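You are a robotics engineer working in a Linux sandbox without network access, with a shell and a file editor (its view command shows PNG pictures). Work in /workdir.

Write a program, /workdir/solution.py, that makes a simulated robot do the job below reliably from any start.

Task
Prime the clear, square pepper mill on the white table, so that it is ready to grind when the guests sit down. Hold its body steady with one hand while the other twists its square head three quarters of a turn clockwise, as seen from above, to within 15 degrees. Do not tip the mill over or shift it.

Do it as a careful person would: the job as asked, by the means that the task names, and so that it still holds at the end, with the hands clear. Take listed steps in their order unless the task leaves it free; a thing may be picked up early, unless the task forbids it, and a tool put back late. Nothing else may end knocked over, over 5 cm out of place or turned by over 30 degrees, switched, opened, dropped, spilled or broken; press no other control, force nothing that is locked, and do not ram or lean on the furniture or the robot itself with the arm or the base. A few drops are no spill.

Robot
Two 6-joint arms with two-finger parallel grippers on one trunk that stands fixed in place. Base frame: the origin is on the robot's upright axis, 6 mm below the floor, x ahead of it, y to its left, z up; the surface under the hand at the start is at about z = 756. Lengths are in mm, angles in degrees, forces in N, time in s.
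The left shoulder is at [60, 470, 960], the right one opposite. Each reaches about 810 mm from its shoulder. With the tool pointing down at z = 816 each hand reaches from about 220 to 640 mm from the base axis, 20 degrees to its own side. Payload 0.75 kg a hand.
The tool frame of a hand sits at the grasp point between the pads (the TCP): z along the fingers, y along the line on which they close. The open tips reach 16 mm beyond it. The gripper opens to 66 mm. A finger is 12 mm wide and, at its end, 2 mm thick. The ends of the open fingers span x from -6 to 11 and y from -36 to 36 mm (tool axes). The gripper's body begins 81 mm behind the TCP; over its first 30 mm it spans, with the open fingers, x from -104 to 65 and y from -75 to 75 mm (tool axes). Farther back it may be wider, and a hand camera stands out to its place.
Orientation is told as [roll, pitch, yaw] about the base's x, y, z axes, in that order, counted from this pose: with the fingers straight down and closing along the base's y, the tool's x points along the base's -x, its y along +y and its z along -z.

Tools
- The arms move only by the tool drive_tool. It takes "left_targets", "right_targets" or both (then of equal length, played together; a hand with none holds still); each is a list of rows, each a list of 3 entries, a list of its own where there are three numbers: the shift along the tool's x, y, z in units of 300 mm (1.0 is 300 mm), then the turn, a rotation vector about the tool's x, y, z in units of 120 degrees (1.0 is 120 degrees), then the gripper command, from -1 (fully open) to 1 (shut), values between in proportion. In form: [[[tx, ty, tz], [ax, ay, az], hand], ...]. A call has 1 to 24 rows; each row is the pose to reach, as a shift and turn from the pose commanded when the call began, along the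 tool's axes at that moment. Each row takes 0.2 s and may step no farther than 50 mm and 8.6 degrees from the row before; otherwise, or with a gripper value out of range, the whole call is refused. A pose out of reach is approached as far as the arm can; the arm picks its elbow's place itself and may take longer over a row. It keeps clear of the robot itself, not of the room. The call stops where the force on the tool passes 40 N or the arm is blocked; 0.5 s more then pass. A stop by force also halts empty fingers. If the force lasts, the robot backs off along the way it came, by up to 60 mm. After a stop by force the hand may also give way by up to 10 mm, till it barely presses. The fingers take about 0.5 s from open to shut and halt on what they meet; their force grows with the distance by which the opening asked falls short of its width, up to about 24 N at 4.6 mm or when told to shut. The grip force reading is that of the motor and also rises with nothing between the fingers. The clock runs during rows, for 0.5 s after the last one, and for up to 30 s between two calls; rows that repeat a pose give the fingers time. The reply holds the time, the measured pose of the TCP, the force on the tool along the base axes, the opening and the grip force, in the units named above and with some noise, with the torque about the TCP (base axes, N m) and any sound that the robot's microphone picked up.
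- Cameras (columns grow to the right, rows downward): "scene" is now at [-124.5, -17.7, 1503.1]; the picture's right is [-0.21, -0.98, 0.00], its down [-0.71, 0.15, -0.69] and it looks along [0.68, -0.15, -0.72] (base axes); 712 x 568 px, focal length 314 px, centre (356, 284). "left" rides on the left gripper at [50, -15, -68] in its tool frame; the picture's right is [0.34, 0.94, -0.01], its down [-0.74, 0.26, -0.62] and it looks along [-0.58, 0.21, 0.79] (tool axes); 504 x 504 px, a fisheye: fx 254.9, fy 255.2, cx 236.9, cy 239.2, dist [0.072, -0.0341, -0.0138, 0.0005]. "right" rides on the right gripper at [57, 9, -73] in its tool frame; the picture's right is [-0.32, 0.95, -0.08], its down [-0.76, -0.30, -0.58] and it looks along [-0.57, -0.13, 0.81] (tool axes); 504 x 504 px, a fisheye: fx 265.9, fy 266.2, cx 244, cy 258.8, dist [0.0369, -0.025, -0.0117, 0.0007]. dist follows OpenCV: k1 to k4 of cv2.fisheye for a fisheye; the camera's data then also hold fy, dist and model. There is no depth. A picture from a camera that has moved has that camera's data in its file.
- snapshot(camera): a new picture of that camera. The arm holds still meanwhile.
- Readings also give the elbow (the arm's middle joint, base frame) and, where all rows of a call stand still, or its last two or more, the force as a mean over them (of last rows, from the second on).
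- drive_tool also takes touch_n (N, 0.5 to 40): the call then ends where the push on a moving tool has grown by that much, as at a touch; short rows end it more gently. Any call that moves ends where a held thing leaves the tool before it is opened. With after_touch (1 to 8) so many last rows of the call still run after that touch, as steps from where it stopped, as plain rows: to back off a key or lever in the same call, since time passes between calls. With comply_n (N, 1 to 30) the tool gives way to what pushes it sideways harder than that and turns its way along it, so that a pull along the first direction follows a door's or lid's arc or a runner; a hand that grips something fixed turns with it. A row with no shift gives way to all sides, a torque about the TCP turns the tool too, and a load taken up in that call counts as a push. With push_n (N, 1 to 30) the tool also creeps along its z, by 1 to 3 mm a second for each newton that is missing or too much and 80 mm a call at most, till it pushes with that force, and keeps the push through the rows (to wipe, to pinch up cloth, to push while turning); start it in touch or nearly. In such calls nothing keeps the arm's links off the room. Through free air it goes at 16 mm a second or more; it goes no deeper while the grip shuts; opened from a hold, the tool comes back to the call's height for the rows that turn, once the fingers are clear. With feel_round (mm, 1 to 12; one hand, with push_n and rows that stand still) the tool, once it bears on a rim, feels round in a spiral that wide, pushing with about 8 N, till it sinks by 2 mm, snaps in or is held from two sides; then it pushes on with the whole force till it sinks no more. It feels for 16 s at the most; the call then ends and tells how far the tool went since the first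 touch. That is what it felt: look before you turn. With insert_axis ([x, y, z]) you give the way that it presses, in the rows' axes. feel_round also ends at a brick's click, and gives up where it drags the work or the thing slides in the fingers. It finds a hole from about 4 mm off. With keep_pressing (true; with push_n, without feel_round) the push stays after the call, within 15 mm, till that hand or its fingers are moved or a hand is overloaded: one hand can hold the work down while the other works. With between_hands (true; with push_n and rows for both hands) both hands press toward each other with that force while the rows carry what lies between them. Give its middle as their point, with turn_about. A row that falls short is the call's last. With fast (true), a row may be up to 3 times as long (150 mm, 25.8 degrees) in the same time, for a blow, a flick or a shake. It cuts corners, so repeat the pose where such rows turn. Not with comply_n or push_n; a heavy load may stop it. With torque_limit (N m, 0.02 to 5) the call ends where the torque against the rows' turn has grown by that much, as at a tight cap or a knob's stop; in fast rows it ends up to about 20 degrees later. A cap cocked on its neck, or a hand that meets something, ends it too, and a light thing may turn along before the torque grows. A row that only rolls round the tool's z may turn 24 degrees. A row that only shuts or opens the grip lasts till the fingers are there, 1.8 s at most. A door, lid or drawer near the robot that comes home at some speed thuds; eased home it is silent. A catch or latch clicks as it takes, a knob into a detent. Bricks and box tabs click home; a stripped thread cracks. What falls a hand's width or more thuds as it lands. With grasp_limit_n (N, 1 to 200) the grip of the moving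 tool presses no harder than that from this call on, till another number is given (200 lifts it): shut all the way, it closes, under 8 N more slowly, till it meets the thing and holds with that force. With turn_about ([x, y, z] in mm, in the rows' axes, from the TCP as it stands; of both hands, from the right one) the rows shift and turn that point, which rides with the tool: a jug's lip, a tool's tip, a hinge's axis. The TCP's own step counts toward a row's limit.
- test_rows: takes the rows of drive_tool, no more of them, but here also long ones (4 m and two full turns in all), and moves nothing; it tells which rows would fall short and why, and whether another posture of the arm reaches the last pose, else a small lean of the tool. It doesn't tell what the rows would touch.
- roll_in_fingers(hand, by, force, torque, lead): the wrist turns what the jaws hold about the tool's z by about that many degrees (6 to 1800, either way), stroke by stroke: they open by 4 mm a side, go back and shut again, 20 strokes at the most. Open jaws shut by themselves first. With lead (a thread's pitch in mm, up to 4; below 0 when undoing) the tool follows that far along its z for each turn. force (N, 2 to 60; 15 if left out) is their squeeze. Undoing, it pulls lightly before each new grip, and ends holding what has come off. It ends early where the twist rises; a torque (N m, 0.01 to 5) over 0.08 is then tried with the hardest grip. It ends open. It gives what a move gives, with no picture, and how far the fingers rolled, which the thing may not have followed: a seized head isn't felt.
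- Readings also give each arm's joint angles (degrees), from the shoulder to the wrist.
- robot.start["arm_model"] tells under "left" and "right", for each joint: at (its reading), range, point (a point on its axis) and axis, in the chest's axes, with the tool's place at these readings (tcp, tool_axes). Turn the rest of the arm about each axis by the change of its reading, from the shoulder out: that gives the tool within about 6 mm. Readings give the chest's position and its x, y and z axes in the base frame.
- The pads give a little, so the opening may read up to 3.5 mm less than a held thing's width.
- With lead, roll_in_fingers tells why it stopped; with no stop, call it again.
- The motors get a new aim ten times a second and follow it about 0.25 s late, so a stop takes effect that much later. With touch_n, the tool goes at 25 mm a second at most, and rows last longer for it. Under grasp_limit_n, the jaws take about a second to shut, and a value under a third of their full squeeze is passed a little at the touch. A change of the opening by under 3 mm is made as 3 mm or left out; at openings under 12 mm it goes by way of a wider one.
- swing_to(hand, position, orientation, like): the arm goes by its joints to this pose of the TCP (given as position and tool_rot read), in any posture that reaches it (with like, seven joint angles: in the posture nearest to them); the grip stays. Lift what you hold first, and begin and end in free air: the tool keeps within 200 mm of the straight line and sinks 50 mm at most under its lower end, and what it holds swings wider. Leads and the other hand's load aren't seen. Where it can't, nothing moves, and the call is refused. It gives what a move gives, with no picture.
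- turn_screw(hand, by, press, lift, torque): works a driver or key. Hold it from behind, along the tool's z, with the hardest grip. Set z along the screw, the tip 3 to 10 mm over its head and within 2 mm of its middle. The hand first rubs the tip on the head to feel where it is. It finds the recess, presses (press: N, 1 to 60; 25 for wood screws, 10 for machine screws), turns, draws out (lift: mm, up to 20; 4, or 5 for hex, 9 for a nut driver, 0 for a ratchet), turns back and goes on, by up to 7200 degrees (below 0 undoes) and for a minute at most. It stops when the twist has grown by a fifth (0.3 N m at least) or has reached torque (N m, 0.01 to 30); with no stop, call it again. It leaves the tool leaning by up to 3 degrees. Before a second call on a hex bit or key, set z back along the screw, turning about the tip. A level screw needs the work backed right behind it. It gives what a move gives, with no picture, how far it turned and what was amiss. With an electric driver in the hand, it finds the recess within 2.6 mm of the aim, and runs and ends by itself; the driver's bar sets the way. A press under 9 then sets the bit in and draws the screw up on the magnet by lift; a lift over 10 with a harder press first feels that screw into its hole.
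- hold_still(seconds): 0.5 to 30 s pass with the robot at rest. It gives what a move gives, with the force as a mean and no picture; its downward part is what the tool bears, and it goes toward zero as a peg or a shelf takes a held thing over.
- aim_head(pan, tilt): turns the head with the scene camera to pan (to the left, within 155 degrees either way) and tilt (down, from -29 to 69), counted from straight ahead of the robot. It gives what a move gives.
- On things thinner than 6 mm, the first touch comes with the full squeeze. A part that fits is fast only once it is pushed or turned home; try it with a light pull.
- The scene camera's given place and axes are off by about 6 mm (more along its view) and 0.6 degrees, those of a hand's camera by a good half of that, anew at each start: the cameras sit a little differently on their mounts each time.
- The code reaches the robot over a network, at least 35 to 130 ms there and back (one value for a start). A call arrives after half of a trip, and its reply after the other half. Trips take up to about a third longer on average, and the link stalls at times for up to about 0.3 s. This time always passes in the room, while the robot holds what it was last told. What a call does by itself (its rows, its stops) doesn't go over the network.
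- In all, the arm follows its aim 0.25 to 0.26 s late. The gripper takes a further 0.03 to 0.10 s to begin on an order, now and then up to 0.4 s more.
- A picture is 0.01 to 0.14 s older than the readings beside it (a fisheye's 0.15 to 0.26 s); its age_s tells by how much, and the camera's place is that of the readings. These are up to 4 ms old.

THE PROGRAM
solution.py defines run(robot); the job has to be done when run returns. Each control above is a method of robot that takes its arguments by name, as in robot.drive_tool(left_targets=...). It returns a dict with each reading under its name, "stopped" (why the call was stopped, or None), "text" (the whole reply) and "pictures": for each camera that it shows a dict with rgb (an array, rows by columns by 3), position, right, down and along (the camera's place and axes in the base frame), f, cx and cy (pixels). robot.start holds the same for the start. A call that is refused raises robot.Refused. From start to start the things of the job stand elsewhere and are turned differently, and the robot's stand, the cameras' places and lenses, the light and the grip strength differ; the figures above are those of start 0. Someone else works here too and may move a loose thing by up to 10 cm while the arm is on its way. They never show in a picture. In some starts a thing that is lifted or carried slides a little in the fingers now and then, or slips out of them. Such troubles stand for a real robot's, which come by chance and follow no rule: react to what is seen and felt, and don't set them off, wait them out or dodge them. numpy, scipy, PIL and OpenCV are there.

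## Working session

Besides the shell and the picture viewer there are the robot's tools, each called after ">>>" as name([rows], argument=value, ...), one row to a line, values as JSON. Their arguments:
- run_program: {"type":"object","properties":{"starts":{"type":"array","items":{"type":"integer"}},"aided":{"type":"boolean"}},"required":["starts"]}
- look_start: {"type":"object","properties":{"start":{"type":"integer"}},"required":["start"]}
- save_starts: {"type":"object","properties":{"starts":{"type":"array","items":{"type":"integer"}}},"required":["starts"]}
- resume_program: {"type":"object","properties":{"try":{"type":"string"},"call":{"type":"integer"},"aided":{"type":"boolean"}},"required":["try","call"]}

Start 0 reads:
t: 0.0
left_position: [271.2, 103.8, 1124.2]
left_tool_rot: [0.7, 0.5, -0.1]
left_force: [0.9, -0.2, 0.6]
left_torque: [0.06, 0.01, 0.0]
left_grip_width: 66.0
left_gripper_force: 0.1
left_joint angles: [60.0, 16.1, 0.0, 56.1, 0.1, 108.8, 59.9]
left_elbow: [129.8, 348.8, 1232.2]
right_position: [280.3, -75.9, 1124.3]
right_tool_rot: [-0.7, 0.4, 0.0]
right_force: [-0.9, -1.1, -1.0]
right_torque: [0.03, -0.01, 0.04]
right_grip_width: 66.0
right_gripper_force: 0.2
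right_joint angles: [60.8, 24.1, 0.0, 43.4, 0.0, 113.3, 60.7]
right_elbow: [145.8, -315.9, 1209.0]
chest position: [0.2, 0.2, 960.0]
chest axes: [[1.0, 0.0, 0.0], [0.0, 1.0, 0.0], [0.0, 0.0, 1.0]]
head pan, tilt: [-12.1, 46.2]
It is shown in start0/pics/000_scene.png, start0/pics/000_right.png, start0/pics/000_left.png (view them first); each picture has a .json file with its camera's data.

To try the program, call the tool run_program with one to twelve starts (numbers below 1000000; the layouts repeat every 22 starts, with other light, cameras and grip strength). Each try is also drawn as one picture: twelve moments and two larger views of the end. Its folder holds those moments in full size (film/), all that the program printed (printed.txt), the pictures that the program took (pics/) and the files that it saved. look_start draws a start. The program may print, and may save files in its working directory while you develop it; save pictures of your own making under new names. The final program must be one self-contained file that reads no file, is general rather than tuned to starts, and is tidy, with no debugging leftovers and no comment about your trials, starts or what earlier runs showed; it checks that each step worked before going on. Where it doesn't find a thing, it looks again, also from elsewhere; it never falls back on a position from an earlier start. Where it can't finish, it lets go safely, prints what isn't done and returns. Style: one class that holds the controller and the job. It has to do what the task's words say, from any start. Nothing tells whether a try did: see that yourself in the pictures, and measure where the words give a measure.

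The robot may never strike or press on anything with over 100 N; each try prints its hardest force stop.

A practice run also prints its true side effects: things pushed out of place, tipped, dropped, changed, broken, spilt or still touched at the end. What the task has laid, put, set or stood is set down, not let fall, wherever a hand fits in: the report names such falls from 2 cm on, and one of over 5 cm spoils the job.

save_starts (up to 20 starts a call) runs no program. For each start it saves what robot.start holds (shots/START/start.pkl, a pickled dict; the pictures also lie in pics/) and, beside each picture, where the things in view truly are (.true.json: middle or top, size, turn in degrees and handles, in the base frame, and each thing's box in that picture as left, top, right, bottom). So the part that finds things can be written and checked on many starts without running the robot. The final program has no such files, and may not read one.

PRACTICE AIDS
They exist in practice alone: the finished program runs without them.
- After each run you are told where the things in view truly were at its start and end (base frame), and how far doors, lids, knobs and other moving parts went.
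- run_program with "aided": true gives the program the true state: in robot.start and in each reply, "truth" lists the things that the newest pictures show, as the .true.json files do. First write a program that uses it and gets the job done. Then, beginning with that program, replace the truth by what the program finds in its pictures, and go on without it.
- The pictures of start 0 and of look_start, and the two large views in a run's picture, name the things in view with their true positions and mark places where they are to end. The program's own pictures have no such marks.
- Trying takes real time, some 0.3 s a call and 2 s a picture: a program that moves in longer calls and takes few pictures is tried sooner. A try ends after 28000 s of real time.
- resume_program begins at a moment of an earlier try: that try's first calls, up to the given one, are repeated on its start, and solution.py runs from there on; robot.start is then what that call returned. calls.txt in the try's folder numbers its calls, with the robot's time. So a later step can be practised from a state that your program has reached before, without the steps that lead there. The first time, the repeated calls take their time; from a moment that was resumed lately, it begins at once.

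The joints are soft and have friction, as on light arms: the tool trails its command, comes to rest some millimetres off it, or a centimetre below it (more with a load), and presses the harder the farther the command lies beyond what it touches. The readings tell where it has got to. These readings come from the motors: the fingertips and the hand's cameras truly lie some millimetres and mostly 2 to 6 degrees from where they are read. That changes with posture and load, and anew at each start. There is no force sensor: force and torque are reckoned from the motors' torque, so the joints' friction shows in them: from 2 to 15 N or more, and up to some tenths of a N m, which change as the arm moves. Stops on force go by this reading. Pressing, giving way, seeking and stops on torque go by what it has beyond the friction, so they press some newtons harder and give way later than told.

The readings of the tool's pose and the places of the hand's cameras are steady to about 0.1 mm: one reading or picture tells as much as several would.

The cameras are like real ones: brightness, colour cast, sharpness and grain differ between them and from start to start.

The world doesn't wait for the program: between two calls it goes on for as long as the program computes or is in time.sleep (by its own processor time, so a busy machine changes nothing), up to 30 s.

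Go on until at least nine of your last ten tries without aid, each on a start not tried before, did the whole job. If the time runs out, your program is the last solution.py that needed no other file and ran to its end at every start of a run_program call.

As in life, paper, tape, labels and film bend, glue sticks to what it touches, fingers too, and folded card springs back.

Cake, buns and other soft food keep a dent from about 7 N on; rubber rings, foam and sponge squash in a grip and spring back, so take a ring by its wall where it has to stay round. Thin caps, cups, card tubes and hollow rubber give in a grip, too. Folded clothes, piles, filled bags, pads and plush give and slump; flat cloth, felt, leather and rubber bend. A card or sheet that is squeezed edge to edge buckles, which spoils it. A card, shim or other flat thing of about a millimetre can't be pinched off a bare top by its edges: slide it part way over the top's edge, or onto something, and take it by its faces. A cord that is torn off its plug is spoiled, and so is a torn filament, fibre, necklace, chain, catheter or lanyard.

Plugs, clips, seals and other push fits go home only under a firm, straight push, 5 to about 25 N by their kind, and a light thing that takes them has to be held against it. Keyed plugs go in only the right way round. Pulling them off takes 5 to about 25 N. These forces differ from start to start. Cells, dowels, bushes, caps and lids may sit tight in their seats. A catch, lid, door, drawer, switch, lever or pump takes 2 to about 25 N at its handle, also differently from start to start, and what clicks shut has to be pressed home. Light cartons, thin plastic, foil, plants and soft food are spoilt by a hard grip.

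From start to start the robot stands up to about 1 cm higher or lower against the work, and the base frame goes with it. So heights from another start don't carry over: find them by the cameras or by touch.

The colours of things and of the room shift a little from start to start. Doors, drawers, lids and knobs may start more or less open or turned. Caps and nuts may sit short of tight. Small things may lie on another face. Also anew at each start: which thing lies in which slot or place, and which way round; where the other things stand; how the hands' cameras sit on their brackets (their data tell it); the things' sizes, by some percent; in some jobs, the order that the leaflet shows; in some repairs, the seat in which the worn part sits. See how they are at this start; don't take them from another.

```bash
cd /workdir; ls -laR . | head -50; cat start0/pics/*.json; nproc; python3 -c "import cv2, scipy, numpy; print(cv2.__version__, scipy.__version__, numpy.__version__)"
```

```text
.:
total 16
drwxr-xr-x  4 agent agent 4096 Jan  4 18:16 .
drwxr-xr-x 22 root  root  4096 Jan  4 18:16 ..
drwxr-xr-x  2 agent agent 4096 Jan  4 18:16 pics
drwxr-xr-x  3 agent agent 4096 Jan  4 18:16 start0

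./pics:
total 8
drwxr-xr-x 2 agent agent 4096 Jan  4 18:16 .
drwxr-xr-x 4 agent agent 4096 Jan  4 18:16 ..

./start0:
total 12
drwxr-xr-x 3 agent agent 4096 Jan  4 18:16 .
drwxr-xr-x 4 agent agent 4096 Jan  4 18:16 ..
drwxr-xr-x 2 agent agent 4096 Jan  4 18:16 pics

./start0/pics:
total 1388
drwxr-xr-x 2 agent agent   4096 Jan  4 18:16 .
drwxr-xr-x 3 agent agent   4096 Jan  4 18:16 ..
-rw-r--r-- 1 agent agent    271 Jan  1  1970 000_left.json
-rw-r--r-- 1 agent agent 347798 Jan  1  1970 000_left.png
-rw-r--r-- 1 agent agent    270 Jan  1  1970 000_right.json
-rw-r--r-- 1 agent agent 367727 Jan  1  1970 000_right.png
-rw-r--r-- 1 agent agent    198 Jan  1  1970 000_scene.json
-rw-r--r-- 1 agent agent 683027 Jan  1  1970 000_scene.png
{"position": [221.7, 87.5, 1193.0], "right": [-0.3362, 0.9416, 0.0217], "down": [0.7472, 0.2526, 0.6146], "along": [0.5733, 0.2228, -0.7885], "f": 254.9, "cx": 236.9, "cy": 239.2, "fy": 255.2, "dist": [0.072, -0.0341, -0.0138, 0.0005], "model": "fisheye", "age_s": 0.245}{"position": [224.0, -65.5, 1196.8], "right": [0.3136, 0.9476, 0.0602], "down": [0.7624, -0.289, 0.579], "along": [0.5662, -0.1357, -0.813], "f": 265.9, "cx": 244.0, "cy": 258.8, "fy": 266.2, "dist": [0.0369, -0.025, -0.0117, 0.0007], "model": "fisheye", "age_s": 0.192}{"position": [-124.5, -17.7, 1503.1], "right": [-0.2104, -0.9776, 0.0], "down": [-0.7059, 0.1519, -0.6918], "along": [0.6764, -0.1455, -0.7221], "f": 314.2, "cx": 356.0, "cy": 284.0, "age_s": 0.038}2
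4.12.0 1.16.1 2.3.5
```

View /workdir/start0/pics/000_scene.png

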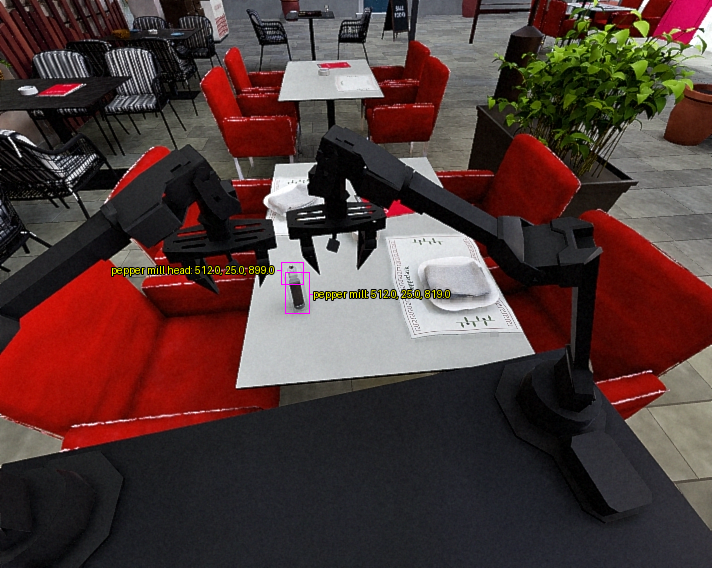

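View /workdir/start0/pics/000_right.png

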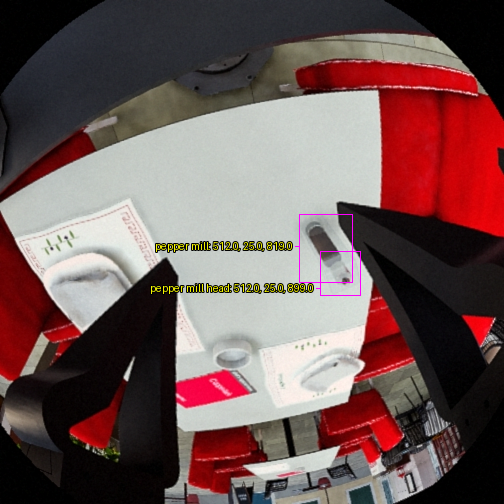

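View /workdir/start0/pics/000_left.png

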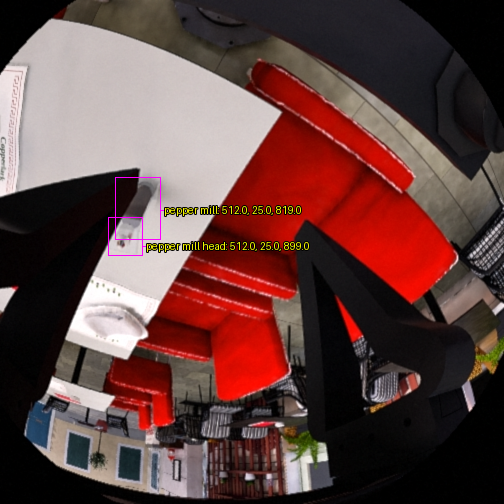

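>>> save_starts(starts=[0,1,2,3,4,5,6,7,8,9,10,11])

```text
shots/0: start.pkl, pics/000_scene.true.json, pics/000_right.true.json, pics/000_left.true.json
shots/1: start.pkl, pics/000_scene.true.json, pics/000_right.true.json, pics/000_left.true.json
shots/2: start.pkl, pics/000_scene.true.json, pics/000_right.true.json, pics/000_left.true.json
shots/3: start.pkl, pics/000_scene.true.json, pics/000_right.true.json, pics/000_left.true.json
shots/4: start.pkl, pics/000_scene.true.json, pics/000_right.true.json, pics/000_left.true.json
shots/5: start.pkl, pics/000_scene.true.json, pics/000_right.true.json, pics/000_left.true.json
shots/6: start.pkl, pics/000_scene.true.json, pics/000_right.true.json, pics/000_left.true.json
shots/7: start.pkl, pics/000_scene.true.json, pics/000_right.true.json, pics/000_left.true.json
shots/8: start.pkl, pics/000_scene.true.json, pics/000_right.true.json, pics/000_left.true.json
shots/9: start.pkl, pics/000_scene.true.json, pics/000_right.true.json, pics/000_left.true.json
shots/10: start.pkl, pics/000_scene.true.json, pics/000_right.true.json, pics/000_left.true.json
shots/11: start.pkl, pics/000_scene.true.json, pics/000_right.true.json, pics/000_left.true.json
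```

```bash
cd /workdir; cat shots/0/pics/000_scene.true.json; echo; python3 -c "
import pickle, json
s=pickle.load(open('shots/0/start.pkl','rb'))
for k,v in s.items():
    if k=='pictures':
        for c,p in v.items(): print(c,{a:(b if a!='rgb' else b.shape) for a,b in p.items()})
    else: print(repr(k),repr(v))
for i in range(12):
    t=json.load(open(f'shots/{i}/pics/000_scene.true.json'))
    s=pickle.load(open(f'shots/{i}/start.pkl','rb'))
    print(i,t, s['left_position'], s['right_position'], s['head pan, tilt'])
"
```

```text
{"time_s": 0.0, "things": [{"name": "pepper mill", "centre": [512.0, 25.0, 819.0], "size": [50.0, 50.0, 125.0], "yaw": 96.0, "tilt": 0, "foot_top_z": [756.0, 881.0], "box": [285, 272, 309, 313]}, {"name": "pepper mill head", "centre": [512.0, 25.0, 899.0], "handles": [[512.0, 25.0, 899.0]], "moves": "turns", "axis": [0.0, 0.0, -1.0], "pivot": [512.0, 25.0, 896.0], "now": -0.0, "shut_open": [0.0, 360.0], "box": [281, 262, 303, 284]}]}
'stopped' None
'text' 't: 0.0\nleft_position: [271.2, 103.8, 1124.2]\nleft_tool_rot: [0.7, 0.5, -0.1]\nleft_force: [0.9, -0.2, 0.6]\nleft_torque: [0.06, 0.01, 0.0]\nleft_grip_width: 66.0\nleft_gripper_force: 0.1\nleft_joint angles: [60.0, 16.1, 0.0, 56.1, 0.1, 108.8, 59.9]\nleft_elbow: [129.8, 348.8, 1232.2]\nright_position: [280.3, -75.9, 1124.3]\nright_tool_rot: [-0.7, 0.4, 0.0]\nright_force: [-0.9, -1.1, -1.0]\nright_torque: [0.03, -0.01, 0.04]\nright_grip_width: 66.0\nright_gripper_force: 0.2\nright_joint angles: [60.8, 24.1, 0.0, 43.4, 0.0, 113.3, 60.7]\nright_elbow: [145.8, -315.9, 1209.0]\nchest position: [0.2, 0.2, 960.0]\nchest axes: [[1.0, 0.0, 0.0], [0.0, 1.0, 0.0], [0.0, 0.0, 1.0]]\nhead pan, tilt: [-12.1, 46.2]'
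't' 0.0
'left_position' [271.2, 103.8, 1124.2]
'left_tool_rot' [0.7, 0.5, -0.1]
'left_force' [0.9, -0.2, 0.6]
'left_torque' [0.06, 0.01, 0.0]
'left_grip_width' 66.0
'left_gripper_force' 0.1
'left_joint angles' [60.0, 16.1, 0.0, 56.1, 0.1, 108.8, 59.9]
'left_elbow' [129.8, 348.8, 1232.2]
'right_position' [280.3, -75.9, 1124.3]
'right_tool_rot' [-0.7, 0.4, 0.0]
'right_force' [-0.9, -1.1, -1.0]
'right_torque' [0.03, -0.01, 0.04]
'right_grip_width' 66.0
'right_gripper_force' 0.2
'right_joint angles' [60.8, 24.1, 0.0, 43.4, 0.0, 113.3, 60.7]
'right_elbow' [145.8, -315.9, 1209.0]
'chest position' [0.2, 0.2, 960.0]
'chest axes' [[1.0, 0.0, 0.0], [0.0, 1.0, 0.0], [0.0, 0.0, 1.0]]
'head pan, tilt' [-12.1, 46.2]
scene {'position': array([-124.5,  -17.7, 1503.1]), 'right': array([-0.2104, -0.9776,  0.    ]), 'down': array([-0.7059,  0.1519, -0.6918]), 'along': array([ 0.6764, -0.1455, -0.7221]), 'f': 314.2, 'cx': 356.0, 'cy': 284.0, 'age_s': 0.038, 'rgb': (568, 712, 3)}
right {'position': array([ 224. ,  -65.5, 1196.8]), 'right': array([0.3136, 0.9476, 0.0602]), 'down': array([ 0.7624, -0.289 ,  0.579 ]), 'along': array([ 0.5662, -0.1357, -0.813 ]), 'f': 265.9, 'cx': 244.0, 'cy': 258.8, 'fy': 266.2, 'dist': array([ 0.0369, -0.025 , -0.0117,  0.0007]), 'model': 'fisheye', 'age_s': 0.192, 'rgb': (504, 504, 3)}
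left {'position': array([ 221.7,   87.5, 1193. ]), 'right': array([-0.3362,  0.9416,  0.0217]), 'down': array([0.7472, 0.2526, 0.6146]), 'along': array([ 0.5733,  0.2228, -0.7885]), 'f': 254.9, 'cx': 236.9, 'cy': 239.2, 'fy': 255.2, 'dist': array([ 0.072 , -0.0341, -0.0138,  0.0005]), 'model': 'fisheye', 'age_s': 0.245, 'rgb': (504, 504, 3)}
'arm_model' {'left': {'at': [60.0, 16.05, 0.0, 56.06, 0.12, 108.76, 59.91], 'range': [[-175.0, 175.0], [-104.0, 70.0], [0.0, 0.0], [2.0, 178.0], [-175.0, 175.0], [-105.0, 126.0], [-175.0, 175.0]], 'point': [[60.0, 470.0, -48.1], [60.0, 470.0, 0.0], [60.0, 470.0, 0.0], [130.1, 348.6, 271.8], [225.3, 183.8, 333.3], [272.9, 101.4, 364.0], [271.9, 102.6, 259.2]], 'axis': [[0.0, 0.0, -1.0], [0.866, 0.5001, 0.0], [0.0, 0.0, 0.0], [0.866, 0.5001, 0.0], [-0.4759, 0.8241, -0.3071], [0.8663, 0.4995, -0.0019], [0.0093, -0.0122, 0.9999]], 'slides': [False, False, False, False, False, False, False], 'tcp': [271.1, 103.8, 164.3], 'tool_axes': [[-1.0, 0.0013, 0.0085], [0.0014, 0.9999, 0.0122], [-0.0085, 0.0122, -0.9999]]}, 'right': {'at': [60.79, 24.13, 0.0, 43.41, 0.05, 113.26, 60.71], 'range': [[-175.0, 175.0], [-104.0, 70.0], [0.0, 0.0], [2.0, 178.0], [-175.0, 175.0], [-105.0, 126.0], [-175.0, 175.0]], 'point': [[60.0, -470.0, -48.0], [60.0, -470.0, 0.0], [60.0, -470.0, 0.0], [146.4, -315.5, 249.4], [236.6, -154.2, 325.8], [281.7, -73.5, 364.0], [280.9, -74.8, 259.3]], 'axis': [[0.0, 0.0, 1.0], [-0.8728, 0.4881, 0.0], [0.0, 0.0, 0.0], [-0.8728, 0.4881, 0.0], [0.4511, 0.8066, 0.382], [-0.8729, 0.4878, 0.0008], [-0.0075, -0.0119, -0.9999]], 'slides': [False, False, False, False, False, False, False], 'tcp': [280.3, -75.9, 164.3], 'tool_axes': [[-1.0, -0.0007, 0.0067], [-0.0008, 0.9999, -0.0119], [-0.0067, -0.0119, -0.9999]]}}
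0 {'time_s': 0.0, 'things': [{'name': 'pepper mill', 'centre': [512.0, 25.0, 819.0], 'size': [50.0, 50.0, 125.0], 'yaw': 96.0, 'tilt': 0, 'foot_top_z': [756.0, 881.0], 'box': [285, 272, 309, 313]}, {'name': 'pepper mill head', 'centre': [512.0, 25.0, 899.0], 'handles': [[512.0, 25.0, 899.0]], 'moves': 'turns', 'axis': [0.0, 0.0, -1.0], 'pivot': [512.0, 25.0, 896.0], 'now': -0.0, 'shut_open': [0.0, 360.0], 'box': [281, 262, 303, 284]}]} [271.2, 103.8, 1124.2] [280.3, -75.9, 1124.3] [-12.1, 46.2]
1 {'time_s': 0.0, 'things': [{'name': 'pepper mill', 'centre': [426.0, 120.0, 815.0], 'size': [50.0, 50.0, 125.0], 'yaw': -98.0, 'tilt': 0, 'foot_top_z': [753.0, 878.0], 'box': [319, 262, 344, 307]}, {'name': 'pepper mill head', 'centre': [426.0, 120.0, 895.0], 'handles': [[426.0, 120.0, 895.0]], 'moves': 'turns', 'axis': [0.0, 0.0, -1.0], 'pivot': [426.0, 120.0, 892.0], 'now': -0.0, 'shut_open': [0.0, 360.0], 'box': [318, 251, 343, 276]}, {'name': 'napkin', 'centre': [429.0, -309.0, 774.0], 'corners': [[479.0, -217.0, 782.0], [362.0, -235.0, 778.0], [367.0, -397.0, 790.0], [499.0, -389.0, 775.0]], 'top_z': 799.0, 'own_corners': [[489.0, -392.0, 787.0], [388.0, -402.0, 778.0], [389.0, -398.0, 794.0], [470.0, -397.0, 793.0]], 'lies_open': 0.18, 'box': [458, 283, 539, 328]}, {'name': 'square plate', 'centre': [426.0, -311.0, 766.0], 'size': [224.0, 224.0, 22.0], 'yaw': 8.0, 'tilt': 0, 'foot_top_z': [755.0, 777.0], 'box': [451, 274, 548, 346]}]} [328.2, 260.2, 1121.9] [300.2, -469.9, 1157.1] [5.7, 50.2]
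2 {'time_s': 0.0, 'things': [{'name': 'pepper mill', 'centre': [394.0, -712.0, 822.0], 'size': [50.0, 50.0, 125.0], 'yaw': -28.0, 'tilt': 0, 'foot_top_z': [760.0, 885.0], 'box': [345, 346, 367, 390]}, {'name': 'pepper mill head', 'centre': [394.0, -712.0, 902.0], 'handles': [[394.0, -712.0, 902.0]], 'moves': 'turns', 'axis': [0.0, 0.0, -1.0], 'pivot': [394.0, -712.0, 899.0], 'now': 0.0, 'shut_open': [0.0, 360.0], 'box': [345, 336, 367, 356]}]} [300.0, 469.8, 1160.4] [331.8, -357.7, 1164.2] [-50.1, 27.6]
3 {'time_s': 0.0, 'things': [{'name': 'pepper mill', 'centre': [475.0, 9.0, 820.0], 'size': [50.0, 50.0, 125.0], 'yaw': -65.0, 'tilt': 0, 'foot_top_z': [757.0, 882.0], 'box': [416, 343, 447, 393]}, {'name': 'pepper mill head', 'centre': [475.0, 9.0, 900.0], 'handles': [[475.0, 9.0, 900.0]], 'moves': 'turns', 'axis': [0.0, 0.0, -1.0], 'pivot': [475.0, 9.0, 897.0], 'now': 0.0, 'shut_open': [0.0, 360.0], 'box': [421, 333, 449, 358]}]} [263.0, 124.0, 1125.0] [266.1, -114.7, 1125.6] [16.5, 38.2]
4 {'time_s': 0.0, 'things': [{'name': 'pepper mill', 'centre': [452.0, 38.0, 803.0], 'size': [50.0, 50.0, 125.0], 'yaw': 172.0, 'tilt': 0, 'foot_top_z': [741.0, 866.0], 'box': [420, 314, 448, 357]}, {'name': 'pepper mill head', 'centre': [452.0, 38.0, 883.0], 'handles': [[452.0, 38.0, 883.0]], 'moves': 'turns', 'axis': [0.0, 0.0, -1.0], 'pivot': [452.0, 38.0, 880.0], 'now': -0.0, 'shut_open': [0.0, 360.0], 'box': [427, 307, 451, 331]}]} [266.8, 114.6, 1109.5] [283.4, -63.7, 1107.9] [24.5, 42.9]
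5 {'time_s': 0.0, 'things': [{'name': 'pepper mill', 'centre': [397.0, 151.0, 816.0], 'size': [50.0, 50.0, 125.0], 'yaw': 25.0, 'tilt': 0, 'foot_top_z': [754.0, 879.0], 'box': [392, 306, 415, 344]}, {'name': 'pepper mill head', 'centre': [397.0, 151.0, 896.0], 'handles': [[397.0, 151.0, 896.0]], 'moves': 'turns', 'axis': [0.0, 0.0, -1.0], 'pivot': [397.0, 151.0, 893.0], 'now': 0.0, 'shut_open': [0.0, 360.0], 'box': [396, 298, 416, 318]}]} [307.6, 321.8, 1181.6] [300.2, -470.1, 1157.7] [26.5, 44.8]
6 {'time_s': 0.0, 'things': [{'name': 'pepper mill', 'centre': [507.0, 12.0, 815.0], 'size': [50.0, 50.0, 125.0], 'yaw': -174.0, 'tilt': 0, 'foot_top_z': [752.0, 877.0], 'box': [302, 298, 325, 339]}, {'name': 'pepper mill head', 'centre': [507.0, 12.0, 894.0], 'handles': [[507.0, 12.0, 895.0]], 'moves': 'turns', 'axis': [0.0, 0.0, -1.0], 'pivot': [507.0, 12.0, 892.0], 'now': 0.0, 'shut_open': [0.0, 360.0], 'box': [301, 289, 321, 309]}]} [310.4, 172.2, 1120.3] [266.1, -116.9, 1145.5] [-9.4, 42.1]
7 {'time_s': 0.0, 'things': [{'name': 'pepper mill', 'centre': [537.0, 9.0, 818.0], 'size': [50.0, 50.0, 125.0], 'yaw': 109.0, 'tilt': 0, 'foot_top_z': [755.0, 880.0], 'box': [423, 224, 448, 261]}, {'name': 'pepper mill head', 'centre': [537.0, 9.0, 898.0], 'handles': [[537.0, 9.0, 898.0]], 'moves': 'turns', 'axis': [0.0, 0.0, -1.0], 'pivot': [537.0, 9.0, 895.0], 'now': -0.0, 'shut_open': [0.0, 360.0], 'box': [431, 217, 452, 235]}]} [271.4, 104.7, 1123.7] [272.6, -99.7, 1123.0] [21.7, 56.1]
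8 {'time_s': 0.0, 'things': [{'name': 'pepper mill', 'centre': [424.0, -131.0, 810.0], 'size': [50.0, 50.0, 125.0], 'yaw': 82.0, 'tilt': 0, 'foot_top_z': [748.0, 873.0], 'box': [322, 237, 343, 281]}, {'name': 'pepper mill head', 'centre': [424.0, -131.0, 890.0], 'handles': [[424.0, -131.0, 890.0]], 'moves': 'turns', 'axis': [0.0, 0.0, -1.0], 'pivot': [424.0, -131.0, 887.0], 'now': -0.0, 'shut_open': [0.0, 360.0], 'box': [321, 228, 342, 250]}, {'name': 'napkin', 'centre': [419.0, -399.0, 769.0], 'corners': [[482.0, -314.0, 777.0], [363.0, -316.0, 773.0], [346.0, -477.0, 785.0], [479.0, -487.0, 770.0]], 'top_z': 794.0, 'own_corners': [[468.0, -489.0, 782.0], [367.0, -485.0, 774.0], [369.0, -482.0, 789.0], [449.0, -491.0, 788.0]], 'lies_open': 0.18, 'box': [388, 226, 459, 271]}, {'name': 'square plate', 'centre': [416.0, -401.0, 761.0], 'size': [224.0, 224.0, 22.0], 'yaw': 0.0, 'tilt': 0, 'foot_top_z': [750.0, 772.0], 'box': [381, 221, 467, 284]}, {'name': 'paper place mat', 'centre': [459.0, -374.0, 749.0], 'corners': [[697.0, -233.0, 751.0], [244.0, -206.0, 750.0], [214.0, -520.0, 750.0], [667.0, -547.0, 750.0]], 'top_z': 752.0, 'own_corners': [[214.0, -520.0, 750.0], [667.0, -547.0, 750.0], [697.0, -233.0, 751.0], [244.0, -206.0, 750.0]], 'lies_open': 1.0, 'box': [343, 193, 492, 319]}]} [287.4, 42.7, 1114.7] [313.8, -277.2, 1116.8] [-16.6, 54.3]
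9 {'time_s': 0.0, 'things': [{'name': 'pepper mill', 'centre': [468.0, -4.0, 811.0], 'size': [50.0, 50.0, 125.0], 'yaw': 77.0, 'tilt': 0, 'foot_top_z': [748.0, 873.0], 'box': [302, 342, 325, 384]}, {'name': 'pepper mill head', 'centre': [468.0, -4.0, 890.0], 'handles': [[468.0, -4.0, 891.0]], 'moves': 'turns', 'axis': [0.0, 0.0, -1.0], 'pivot': [468.0, -4.0, 888.0], 'now': 0.0, 'shut_open': [0.0, 360.0], 'box': [301, 334, 322, 355]}]} [270.1, 106.7, 1116.8] [257.5, -133.3, 1117.2] [-10.5, 37.0]
10 {'time_s': 0.0, 'things': [{'name': 'pepper mill', 'centre': [87.0, -1118.0, 822.0], 'size': [50.0, 50.0, 125.0], 'yaw': 157.0, 'tilt': 0, 'foot_top_z': [760.0, 885.0], 'box': [418, 303, 436, 331]}, {'name': 'pepper mill head', 'centre': [87.0, -1118.0, 902.0], 'handles': [[87.0, -1118.0, 902.0]], 'moves': 'turns', 'axis': [0.0, 0.0, -1.0], 'pivot': [87.0, -1118.0, 899.0], 'now': -0.0, 'shut_open': [0.0, 360.0], 'box': [421, 296, 437, 308]}]} [300.2, 470.3, 1157.4] [144.2, -720.8, 1133.2] [-59.3, 27.3]
11 {'time_s': 0.0, 'things': [{'name': 'pepper mill', 'centre': [418.0, 5.0, 805.0], 'size': [50.0, 50.0, 125.0], 'yaw': 169.0, 'tilt': 0, 'foot_top_z': [742.0, 867.0], 'box': [280, 327, 302, 364]}, {'name': 'pepper mill head', 'centre': [418.0, 5.0, 885.0], 'handles': [[418.0, 5.0, 885.0]], 'moves': 'turns', 'axis': [0.0, 0.0, -1.0], 'pivot': [418.0, 5.0, 882.0], 'now': -0.0, 'shut_open': [0.0, 360.0], 'box': [278, 320, 297, 340]}]} [269.8, 106.8, 1111.1] [258.9, -132.2, 1142.6] [-18.1, 40.8]
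```

>>> save_starts(starts=[12,13,14,15,16,17,18,19,20,21,24,32])

```text
shots/12: start.pkl, pics/000_scene.true.json, pics/000_right.true.json, pics/000_left.true.json
shots/13: start.pkl, pics/000_scene.true.json, pics/000_right.true.json, pics/000_left.true.json
shots/14: start.pkl, pics/000_scene.true.json, pics/000_right.true.json, pics/000_left.true.json
shots/15: start.pkl, pics/000_scene.true.json, pics/000_right.true.json, pics/000_left.true.json
shots/16: start.pkl, pics/000_scene.true.json, pics/000_right.true.json, pics/000_left.true.json
shots/17: start.pkl, pics/000_scene.true.json, pics/000_right.true.json, pics/000_left.true.json
shots/18: start.pkl, pics/000_scene.true.json, pics/000_right.true.json, pics/000_left.true.json
shots/19: start.pkl, pics/000_scene.true.json, pics/000_right.true.json, pics/000_left.true.json
shots/20: start.pkl, pics/000_scene.true.json, pics/000_right.true.json, pics/000_left.true.json
shots/21: start.pkl, pics/000_scene.true.json, pics/000_right.true.json, pics/000_left.true.json
shots/24: start.pkl, pics/000_scene.true.json, pics/000_right.true.json, pics/000_left.true.json
shots/32: start.pkl, pics/000_scene.true.json, pics/000_right.true.json, pics/000_left.true.json
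```

```bash
cd /workdir; python3 -c "
import pickle, json, os
for i in sorted(map(int,os.listdir('shots'))):
    t=json.load(open(f'shots/{i}/pics/000_scene.true.json'))['things']
    s=pickle.load(open(f'shots/{i}/start.pkl','rb'))
    print(i,t[0]['centre'],t[0]['yaw'],t[0]['size'],t[1]['now'], s['left_position'],s['left_tool_rot'], s['right_position'],s['right_tool_rot'], s['head pan, tilt'], s['chest position'], s['chest axes'][0], s['arm_model']['left']['point'][0], s['arm_model']['right']['point'][0], [x['name'] for x in t[2:]], list(s['pictures']))
"
python3 -c "
from PIL import Image, ImageDraw
for k,ids in enumerate([range(0,6),range(6,12),range(12,18),[18,19,20,21,24,32]]):
    im=Image.new('RGB',(712*3,568*2))
    for j,i in enumerate(ids):
        a=Image.open(f'/workdir/shots/{i}/pics/000_scene.png').convert('RGB'); ImageDraw.Draw(a).text((5,550),str(i),fill='yellow')
        im.paste(a,(712*(j%3),568*(j//3)))
    im.save(f'/tmp/m{k}.png')
"
```

```text
0 [512.0, 25.0, 819.0] 96.0 [50.0, 50.0, 125.0] -0.0 [271.2, 103.8, 1124.2] [0.7, 0.5, -0.1] [280.3, -75.9, 1124.3] [-0.7, 0.4, 0.0] [-12.1, 46.2] [0.2, 0.2, 960.0] [1.0, 0.0, 0.0] [60.0, 470.0, -48.1] [60.0, -470.0, -48.0] [] ['scene', 'right', 'left']
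1 [426.0, 120.0, 815.0] -98.0 [50.0, 50.0, 125.0] -0.0 [328.2, 260.2, 1121.9] [0.4, 0.4, 0.0] [300.2, -469.9, 1157.1] [0.0, 0.6, 0.2] [5.7, 50.2] [0.0, 0.0, 959.8] [1.0, 0.0, 0.0] [60.0, 470.0, -48.1] [60.0, -470.0, -48.0] ['napkin', 'square plate'] ['scene', 'right', 'left']
2 [394.0, -712.0, 822.0] -28.0 [50.0, 50.0, 125.0] 0.0 [300.0, 469.8, 1160.4] [0.1, 0.4, 0.0] [331.8, -357.7, 1164.2] [-0.2, 0.6, 0.1] [-50.1, 27.6] [-0.2, -0.0, 960.2] [1.0, 0.0, 0.0] [60.0, 470.0, -48.1] [60.0, -470.0, -48.0] [] ['scene', 'right', 'left']
3 [475.0, 9.0, 820.0] -65.0 [50.0, 50.0, 125.0] 0.0 [263.0, 124.0, 1125.0] [0.8, 0.4, 0.0] [266.1, -114.7, 1125.6] [-0.7, 0.4, 0.0] [16.5, 38.2] [0.1, 0.0, 960.0] [1.0, 0.0, 0.0] [60.0, 470.0, -48.0] [60.0, -470.0, -48.1] [] ['scene', 'right', 'left']
4 [452.0, 38.0, 803.0] 172.0 [50.0, 50.0, 125.0] -0.0 [266.8, 114.6, 1109.5] [0.5, 0.2, 0.0] [283.4, -63.7, 1107.9] [-0.8, 0.4, 0.2] [24.5, 42.9] [-0.1, -0.0, 959.9] [1.0, -0.0004, 0.0] [60.0, 470.0, -48.0] [60.0, -470.0, -48.1] [] ['scene', 'right', 'left']
5 [397.0, 151.0, 816.0] 25.0 [50.0, 50.0, 125.0] 0.0 [307.6, 321.8, 1181.6] [0.2, 0.5, 0.0] [300.2, -470.1, 1157.7] [0.1, 0.5, -0.2] [26.5, 44.8] [0.0, -0.1, 960.0] [1.0, 0.0, 0.0] [60.0, 470.0, -48.1] [60.0, -470.0, -48.0] [] ['scene', 'right', 'left']
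6 [507.0, 12.0, 815.0] -174.0 [50.0, 50.0, 125.0] 0.0 [310.4, 172.2, 1120.3] [0.6, 0.5, -0.1] [266.1, -116.9, 1145.5] [-0.7, 0.4, 0.1] [-9.4, 42.1] [-0.0, 0.1, 960.0] [1.0, 0.0, 0.0] [60.0, 470.0, -48.1] [60.0, -470.0, -48.0] [] ['scene', 'right', 'left']
7 [537.0, 9.0, 818.0] 109.0 [50.0, 50.0, 125.0] -0.0 [271.4, 104.7, 1123.7] [0.6, 0.3, 0.0] [272.6, -99.7, 1123.0] [-0.8, 0.3, 0.0] [21.7, 56.1] [-0.1, -0.1, 959.9] [1.0, -0.0002, 0.0] [60.0, 470.0, -48.0] [60.0, -470.0, -48.1] [] ['scene', 'right', 'left']
8 [424.0, -131.0, 810.0] 82.0 [50.0, 50.0, 125.0] -0.0 [287.4, 42.7, 1114.7] [0.8, 0.5, 0.0] [313.8, -277.2, 1116.8] [-0.4, 0.5, 0.0] [-16.6, 54.3] [0.1, 0.0, 960.2] [1.0, 0.0, 0.0] [60.0, 470.0, -48.1] [60.0, -470.0, -48.0] ['napkin', 'square plate', 'paper place mat'] ['scene', 'right', 'left']
9 [468.0, -4.0, 811.0] 77.0 [50.0, 50.0, 125.0] 0.0 [270.1, 106.7, 1116.8] [0.4, 0.3, 0.0] [257.5, -133.3, 1117.2] [-0.5, 0.3, 0.0] [-10.5, 37.0] [-0.0, 0.1, 960.0] [1.0, 0.0, 0.0] [60.0, 470.0, -48.1] [60.0, -470.0, -48.0] [] ['scene', 'right', 'left']
10 [87.0, -1118.0, 822.0] 157.0 [50.0, 50.0, 125.0] -0.0 [300.2, 470.3, 1157.4] [0.0, 0.5, -0.1] [144.2, -720.8, 1133.2] [0.2, 0.0, 0.0] [-59.3, 27.3] [-0.0, 0.0, 960.0] [1.0, 0.0001, 0.0] [60.0, 470.0, -48.0] [60.0, -470.0, -48.1] [] ['scene', 'right', 'left']
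11 [418.0, 5.0, 805.0] 169.0 [50.0, 50.0, 125.0] -0.0 [269.8, 106.8, 1111.1] [0.5, 0.3, 0.0] [258.9, -132.2, 1142.6] [-0.6, 0.3, 0.0] [-18.1, 40.8] [-0.0, 0.2, 960.0] [1.0, -0.0002, 0.0] [60.0, 470.0, -48.1] [60.0, -470.0, -48.0] [] ['scene', 'right', 'left']
12 [510.0, 94.0, 820.0] 75.0 [50.0, 50.0, 125.0] 0.0 [300.9, 188.0, 1126.1] [0.6, 0.4, 0.0] [286.1, -51.0, 1125.3] [-0.6, 0.4, 0.1] [-13.4, 48.7] [0.0, 0.1, 959.9] [1.0, 0.0, 0.0] [60.0, 470.0, -48.1] [60.0, -470.0, -48.0] [] ['scene', 'right', 'left']
13 [351.0, -11.0, 804.0] -93.0 [50.0, 50.0, 125.0] 0.0 [274.9, 92.9, 1110.4] [0.7, 0.3, -0.1] [266.9, -114.3, 1109.4] [-0.7, 0.4, 0.0] [25.3, 60.0] [0.1, -0.1, 960.1] [1.0, 0.0, 0.0] [60.0, 470.0, -48.0] [60.0, -470.0, -48.1] ['napkin', 'square plate', 'paper place mat'] ['scene', 'right', 'left']
14 [537.0, -14.0, 817.0] -171.0 [50.0, 50.0, 125.0] -0.0 [278.6, 83.3, 1121.7] [0.8, 0.3, 0.0] [265.1, -118.7, 1122.7] [-0.6, 0.4, -0.1] [-5.8, 34.6] [-0.0, -0.1, 960.0] [1.0, 0.0, 0.0] [60.0, 470.0, -48.1] [60.0, -470.0, -48.0] [] ['scene', 'right', 'left']
15 [457.0, 25.0, 809.0] 4.0 [50.0, 50.0, 125.0] 0.0 [261.3, 126.9, 1116.1] [0.5, 0.3, 0.0] [271.5, -102.5, 1114.6] [-0.8, 0.4, 0.0] [23.6, 51.6] [0.1, -0.2, 959.9] [1.0, 0.0, 0.0] [60.0, 470.0, -48.0] [60.0, -470.0, -48.1] [] ['scene', 'right', 'left']
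16 [348.0, 7.0, 817.0] -170.0 [50.0, 50.0, 125.0] 0.0 [271.8, 103.7, 1122.3] [0.7, 0.4, 0.0] [261.2, -125.7, 1122.9] [-0.5, 0.2, 0.0] [8.3, 45.3] [0.0, 0.0, 959.9] [1.0, -0.0003, 0.0] [60.0, 470.0, -48.0] [60.0, -470.0, -48.1] [] ['scene', 'right', 'left']
17 [573.0, 33.0, 819.0] 18.0 [50.0, 50.0, 125.0] 0.0 [268.6, 111.5, 1124.3] [0.6, 0.4, -0.1] [269.1, -109.3, 1124.2] [-0.6, 0.4, 0.1] [-1.3, 46.6] [0.3, -0.1, 959.9] [1.0, 0.0, 0.0] [60.0, 470.0, -48.1] [60.0, -470.0, -48.0] ['napkin', 'square plate'] ['scene', 'right', 'left']
18 [445.0, 7.0, 815.0] -94.0 [50.0, 50.0, 125.0] -0.0 [274.4, 94.6, 1120.2] [0.6, 0.4, 0.0] [266.7, -112.7, 1120.3] [-0.6, 0.3, 0.0] [5.1, 50.6] [-0.0, -0.1, 959.8] [1.0, 0.0, 0.0] [60.0, 470.0, -48.0] [60.0, -470.0, -48.1] [] ['scene', 'right', 'left']
19 [334.0, -74.0, 802.0] 84.0 [50.0, 50.0, 125.0] 0.0 [280.0, 77.1, 1106.9] [0.8, 0.4, -0.1] [321.5, -268.3, 1109.0] [-0.5, 0.5, 0.0] [-26.6, 46.0] [-0.0, -0.2, 960.1] [1.0, 0.0, 0.0] [60.0, 470.0, -48.1] [60.0, -470.0, -48.0] ['napkin', 'square plate', 'paper place mat'] ['scene', 'right', 'left']
20 [414.0, -18.0, 819.0] -80.0 [50.0, 50.0, 125.0] -0.0 [281.3, 74.8, 1123.6] [0.8, 0.3, 0.0] [269.5, -108.9, 1124.4] [-0.6, 0.3, 0.0] [-5.0, 40.2] [0.2, 0.1, 960.0] [1.0, 0.0, 0.0] [60.0, 470.0, -48.1] [60.0, -470.0, -48.0] [] ['scene', 'right', 'left']
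21 [502.0, 1.0, 820.0] -167.0 [50.0, 50.0, 125.0] -0.0 [265.3, 118.5, 1126.2] [0.6, 0.3, 0.0] [258.6, -131.4, 1126.2] [-0.6, 0.3, 0.1] [-19.0, 42.0] [-0.1, 0.0, 960.0] [1.0, 0.0003, 0.0] [60.0, 470.0, -48.1] [60.0, -470.0, -48.0] ['napkin', 'square plate'] ['scene', 'right', 'left']
24 [394.0, -712.0, 822.0] -28.0 [50.0, 50.0, 125.0] 0.0 [396.4, 469.8, 1124.8] [0.2, 0.6, 0.0] [328.0, -410.0, 1129.0] [0.0, 0.6, 0.0] [-61.7, 39.2] [0.1, -0.1, 960.0] [1.0, 0.0, 0.0] [60.0, 470.0, -48.1] [60.0, -470.0, -48.0] [] ['scene', 'right', 'left']
32 [87.0, -1118.0, 822.0] 157.0 [50.0, 50.0, 125.0] -0.0 [300.1, 470.5, 1157.5] [-0.1, 0.5, 0.0] [337.4, -352.6, 1129.6] [-0.3, 0.3, 0.0] [-77.7, 21.7] [0.0, 0.1, 960.3] [1.0, 0.0001, 0.0] [60.0, 470.0, -48.0] [60.0, -470.0, -48.1] [] ['scene', 'right', 'left']
```

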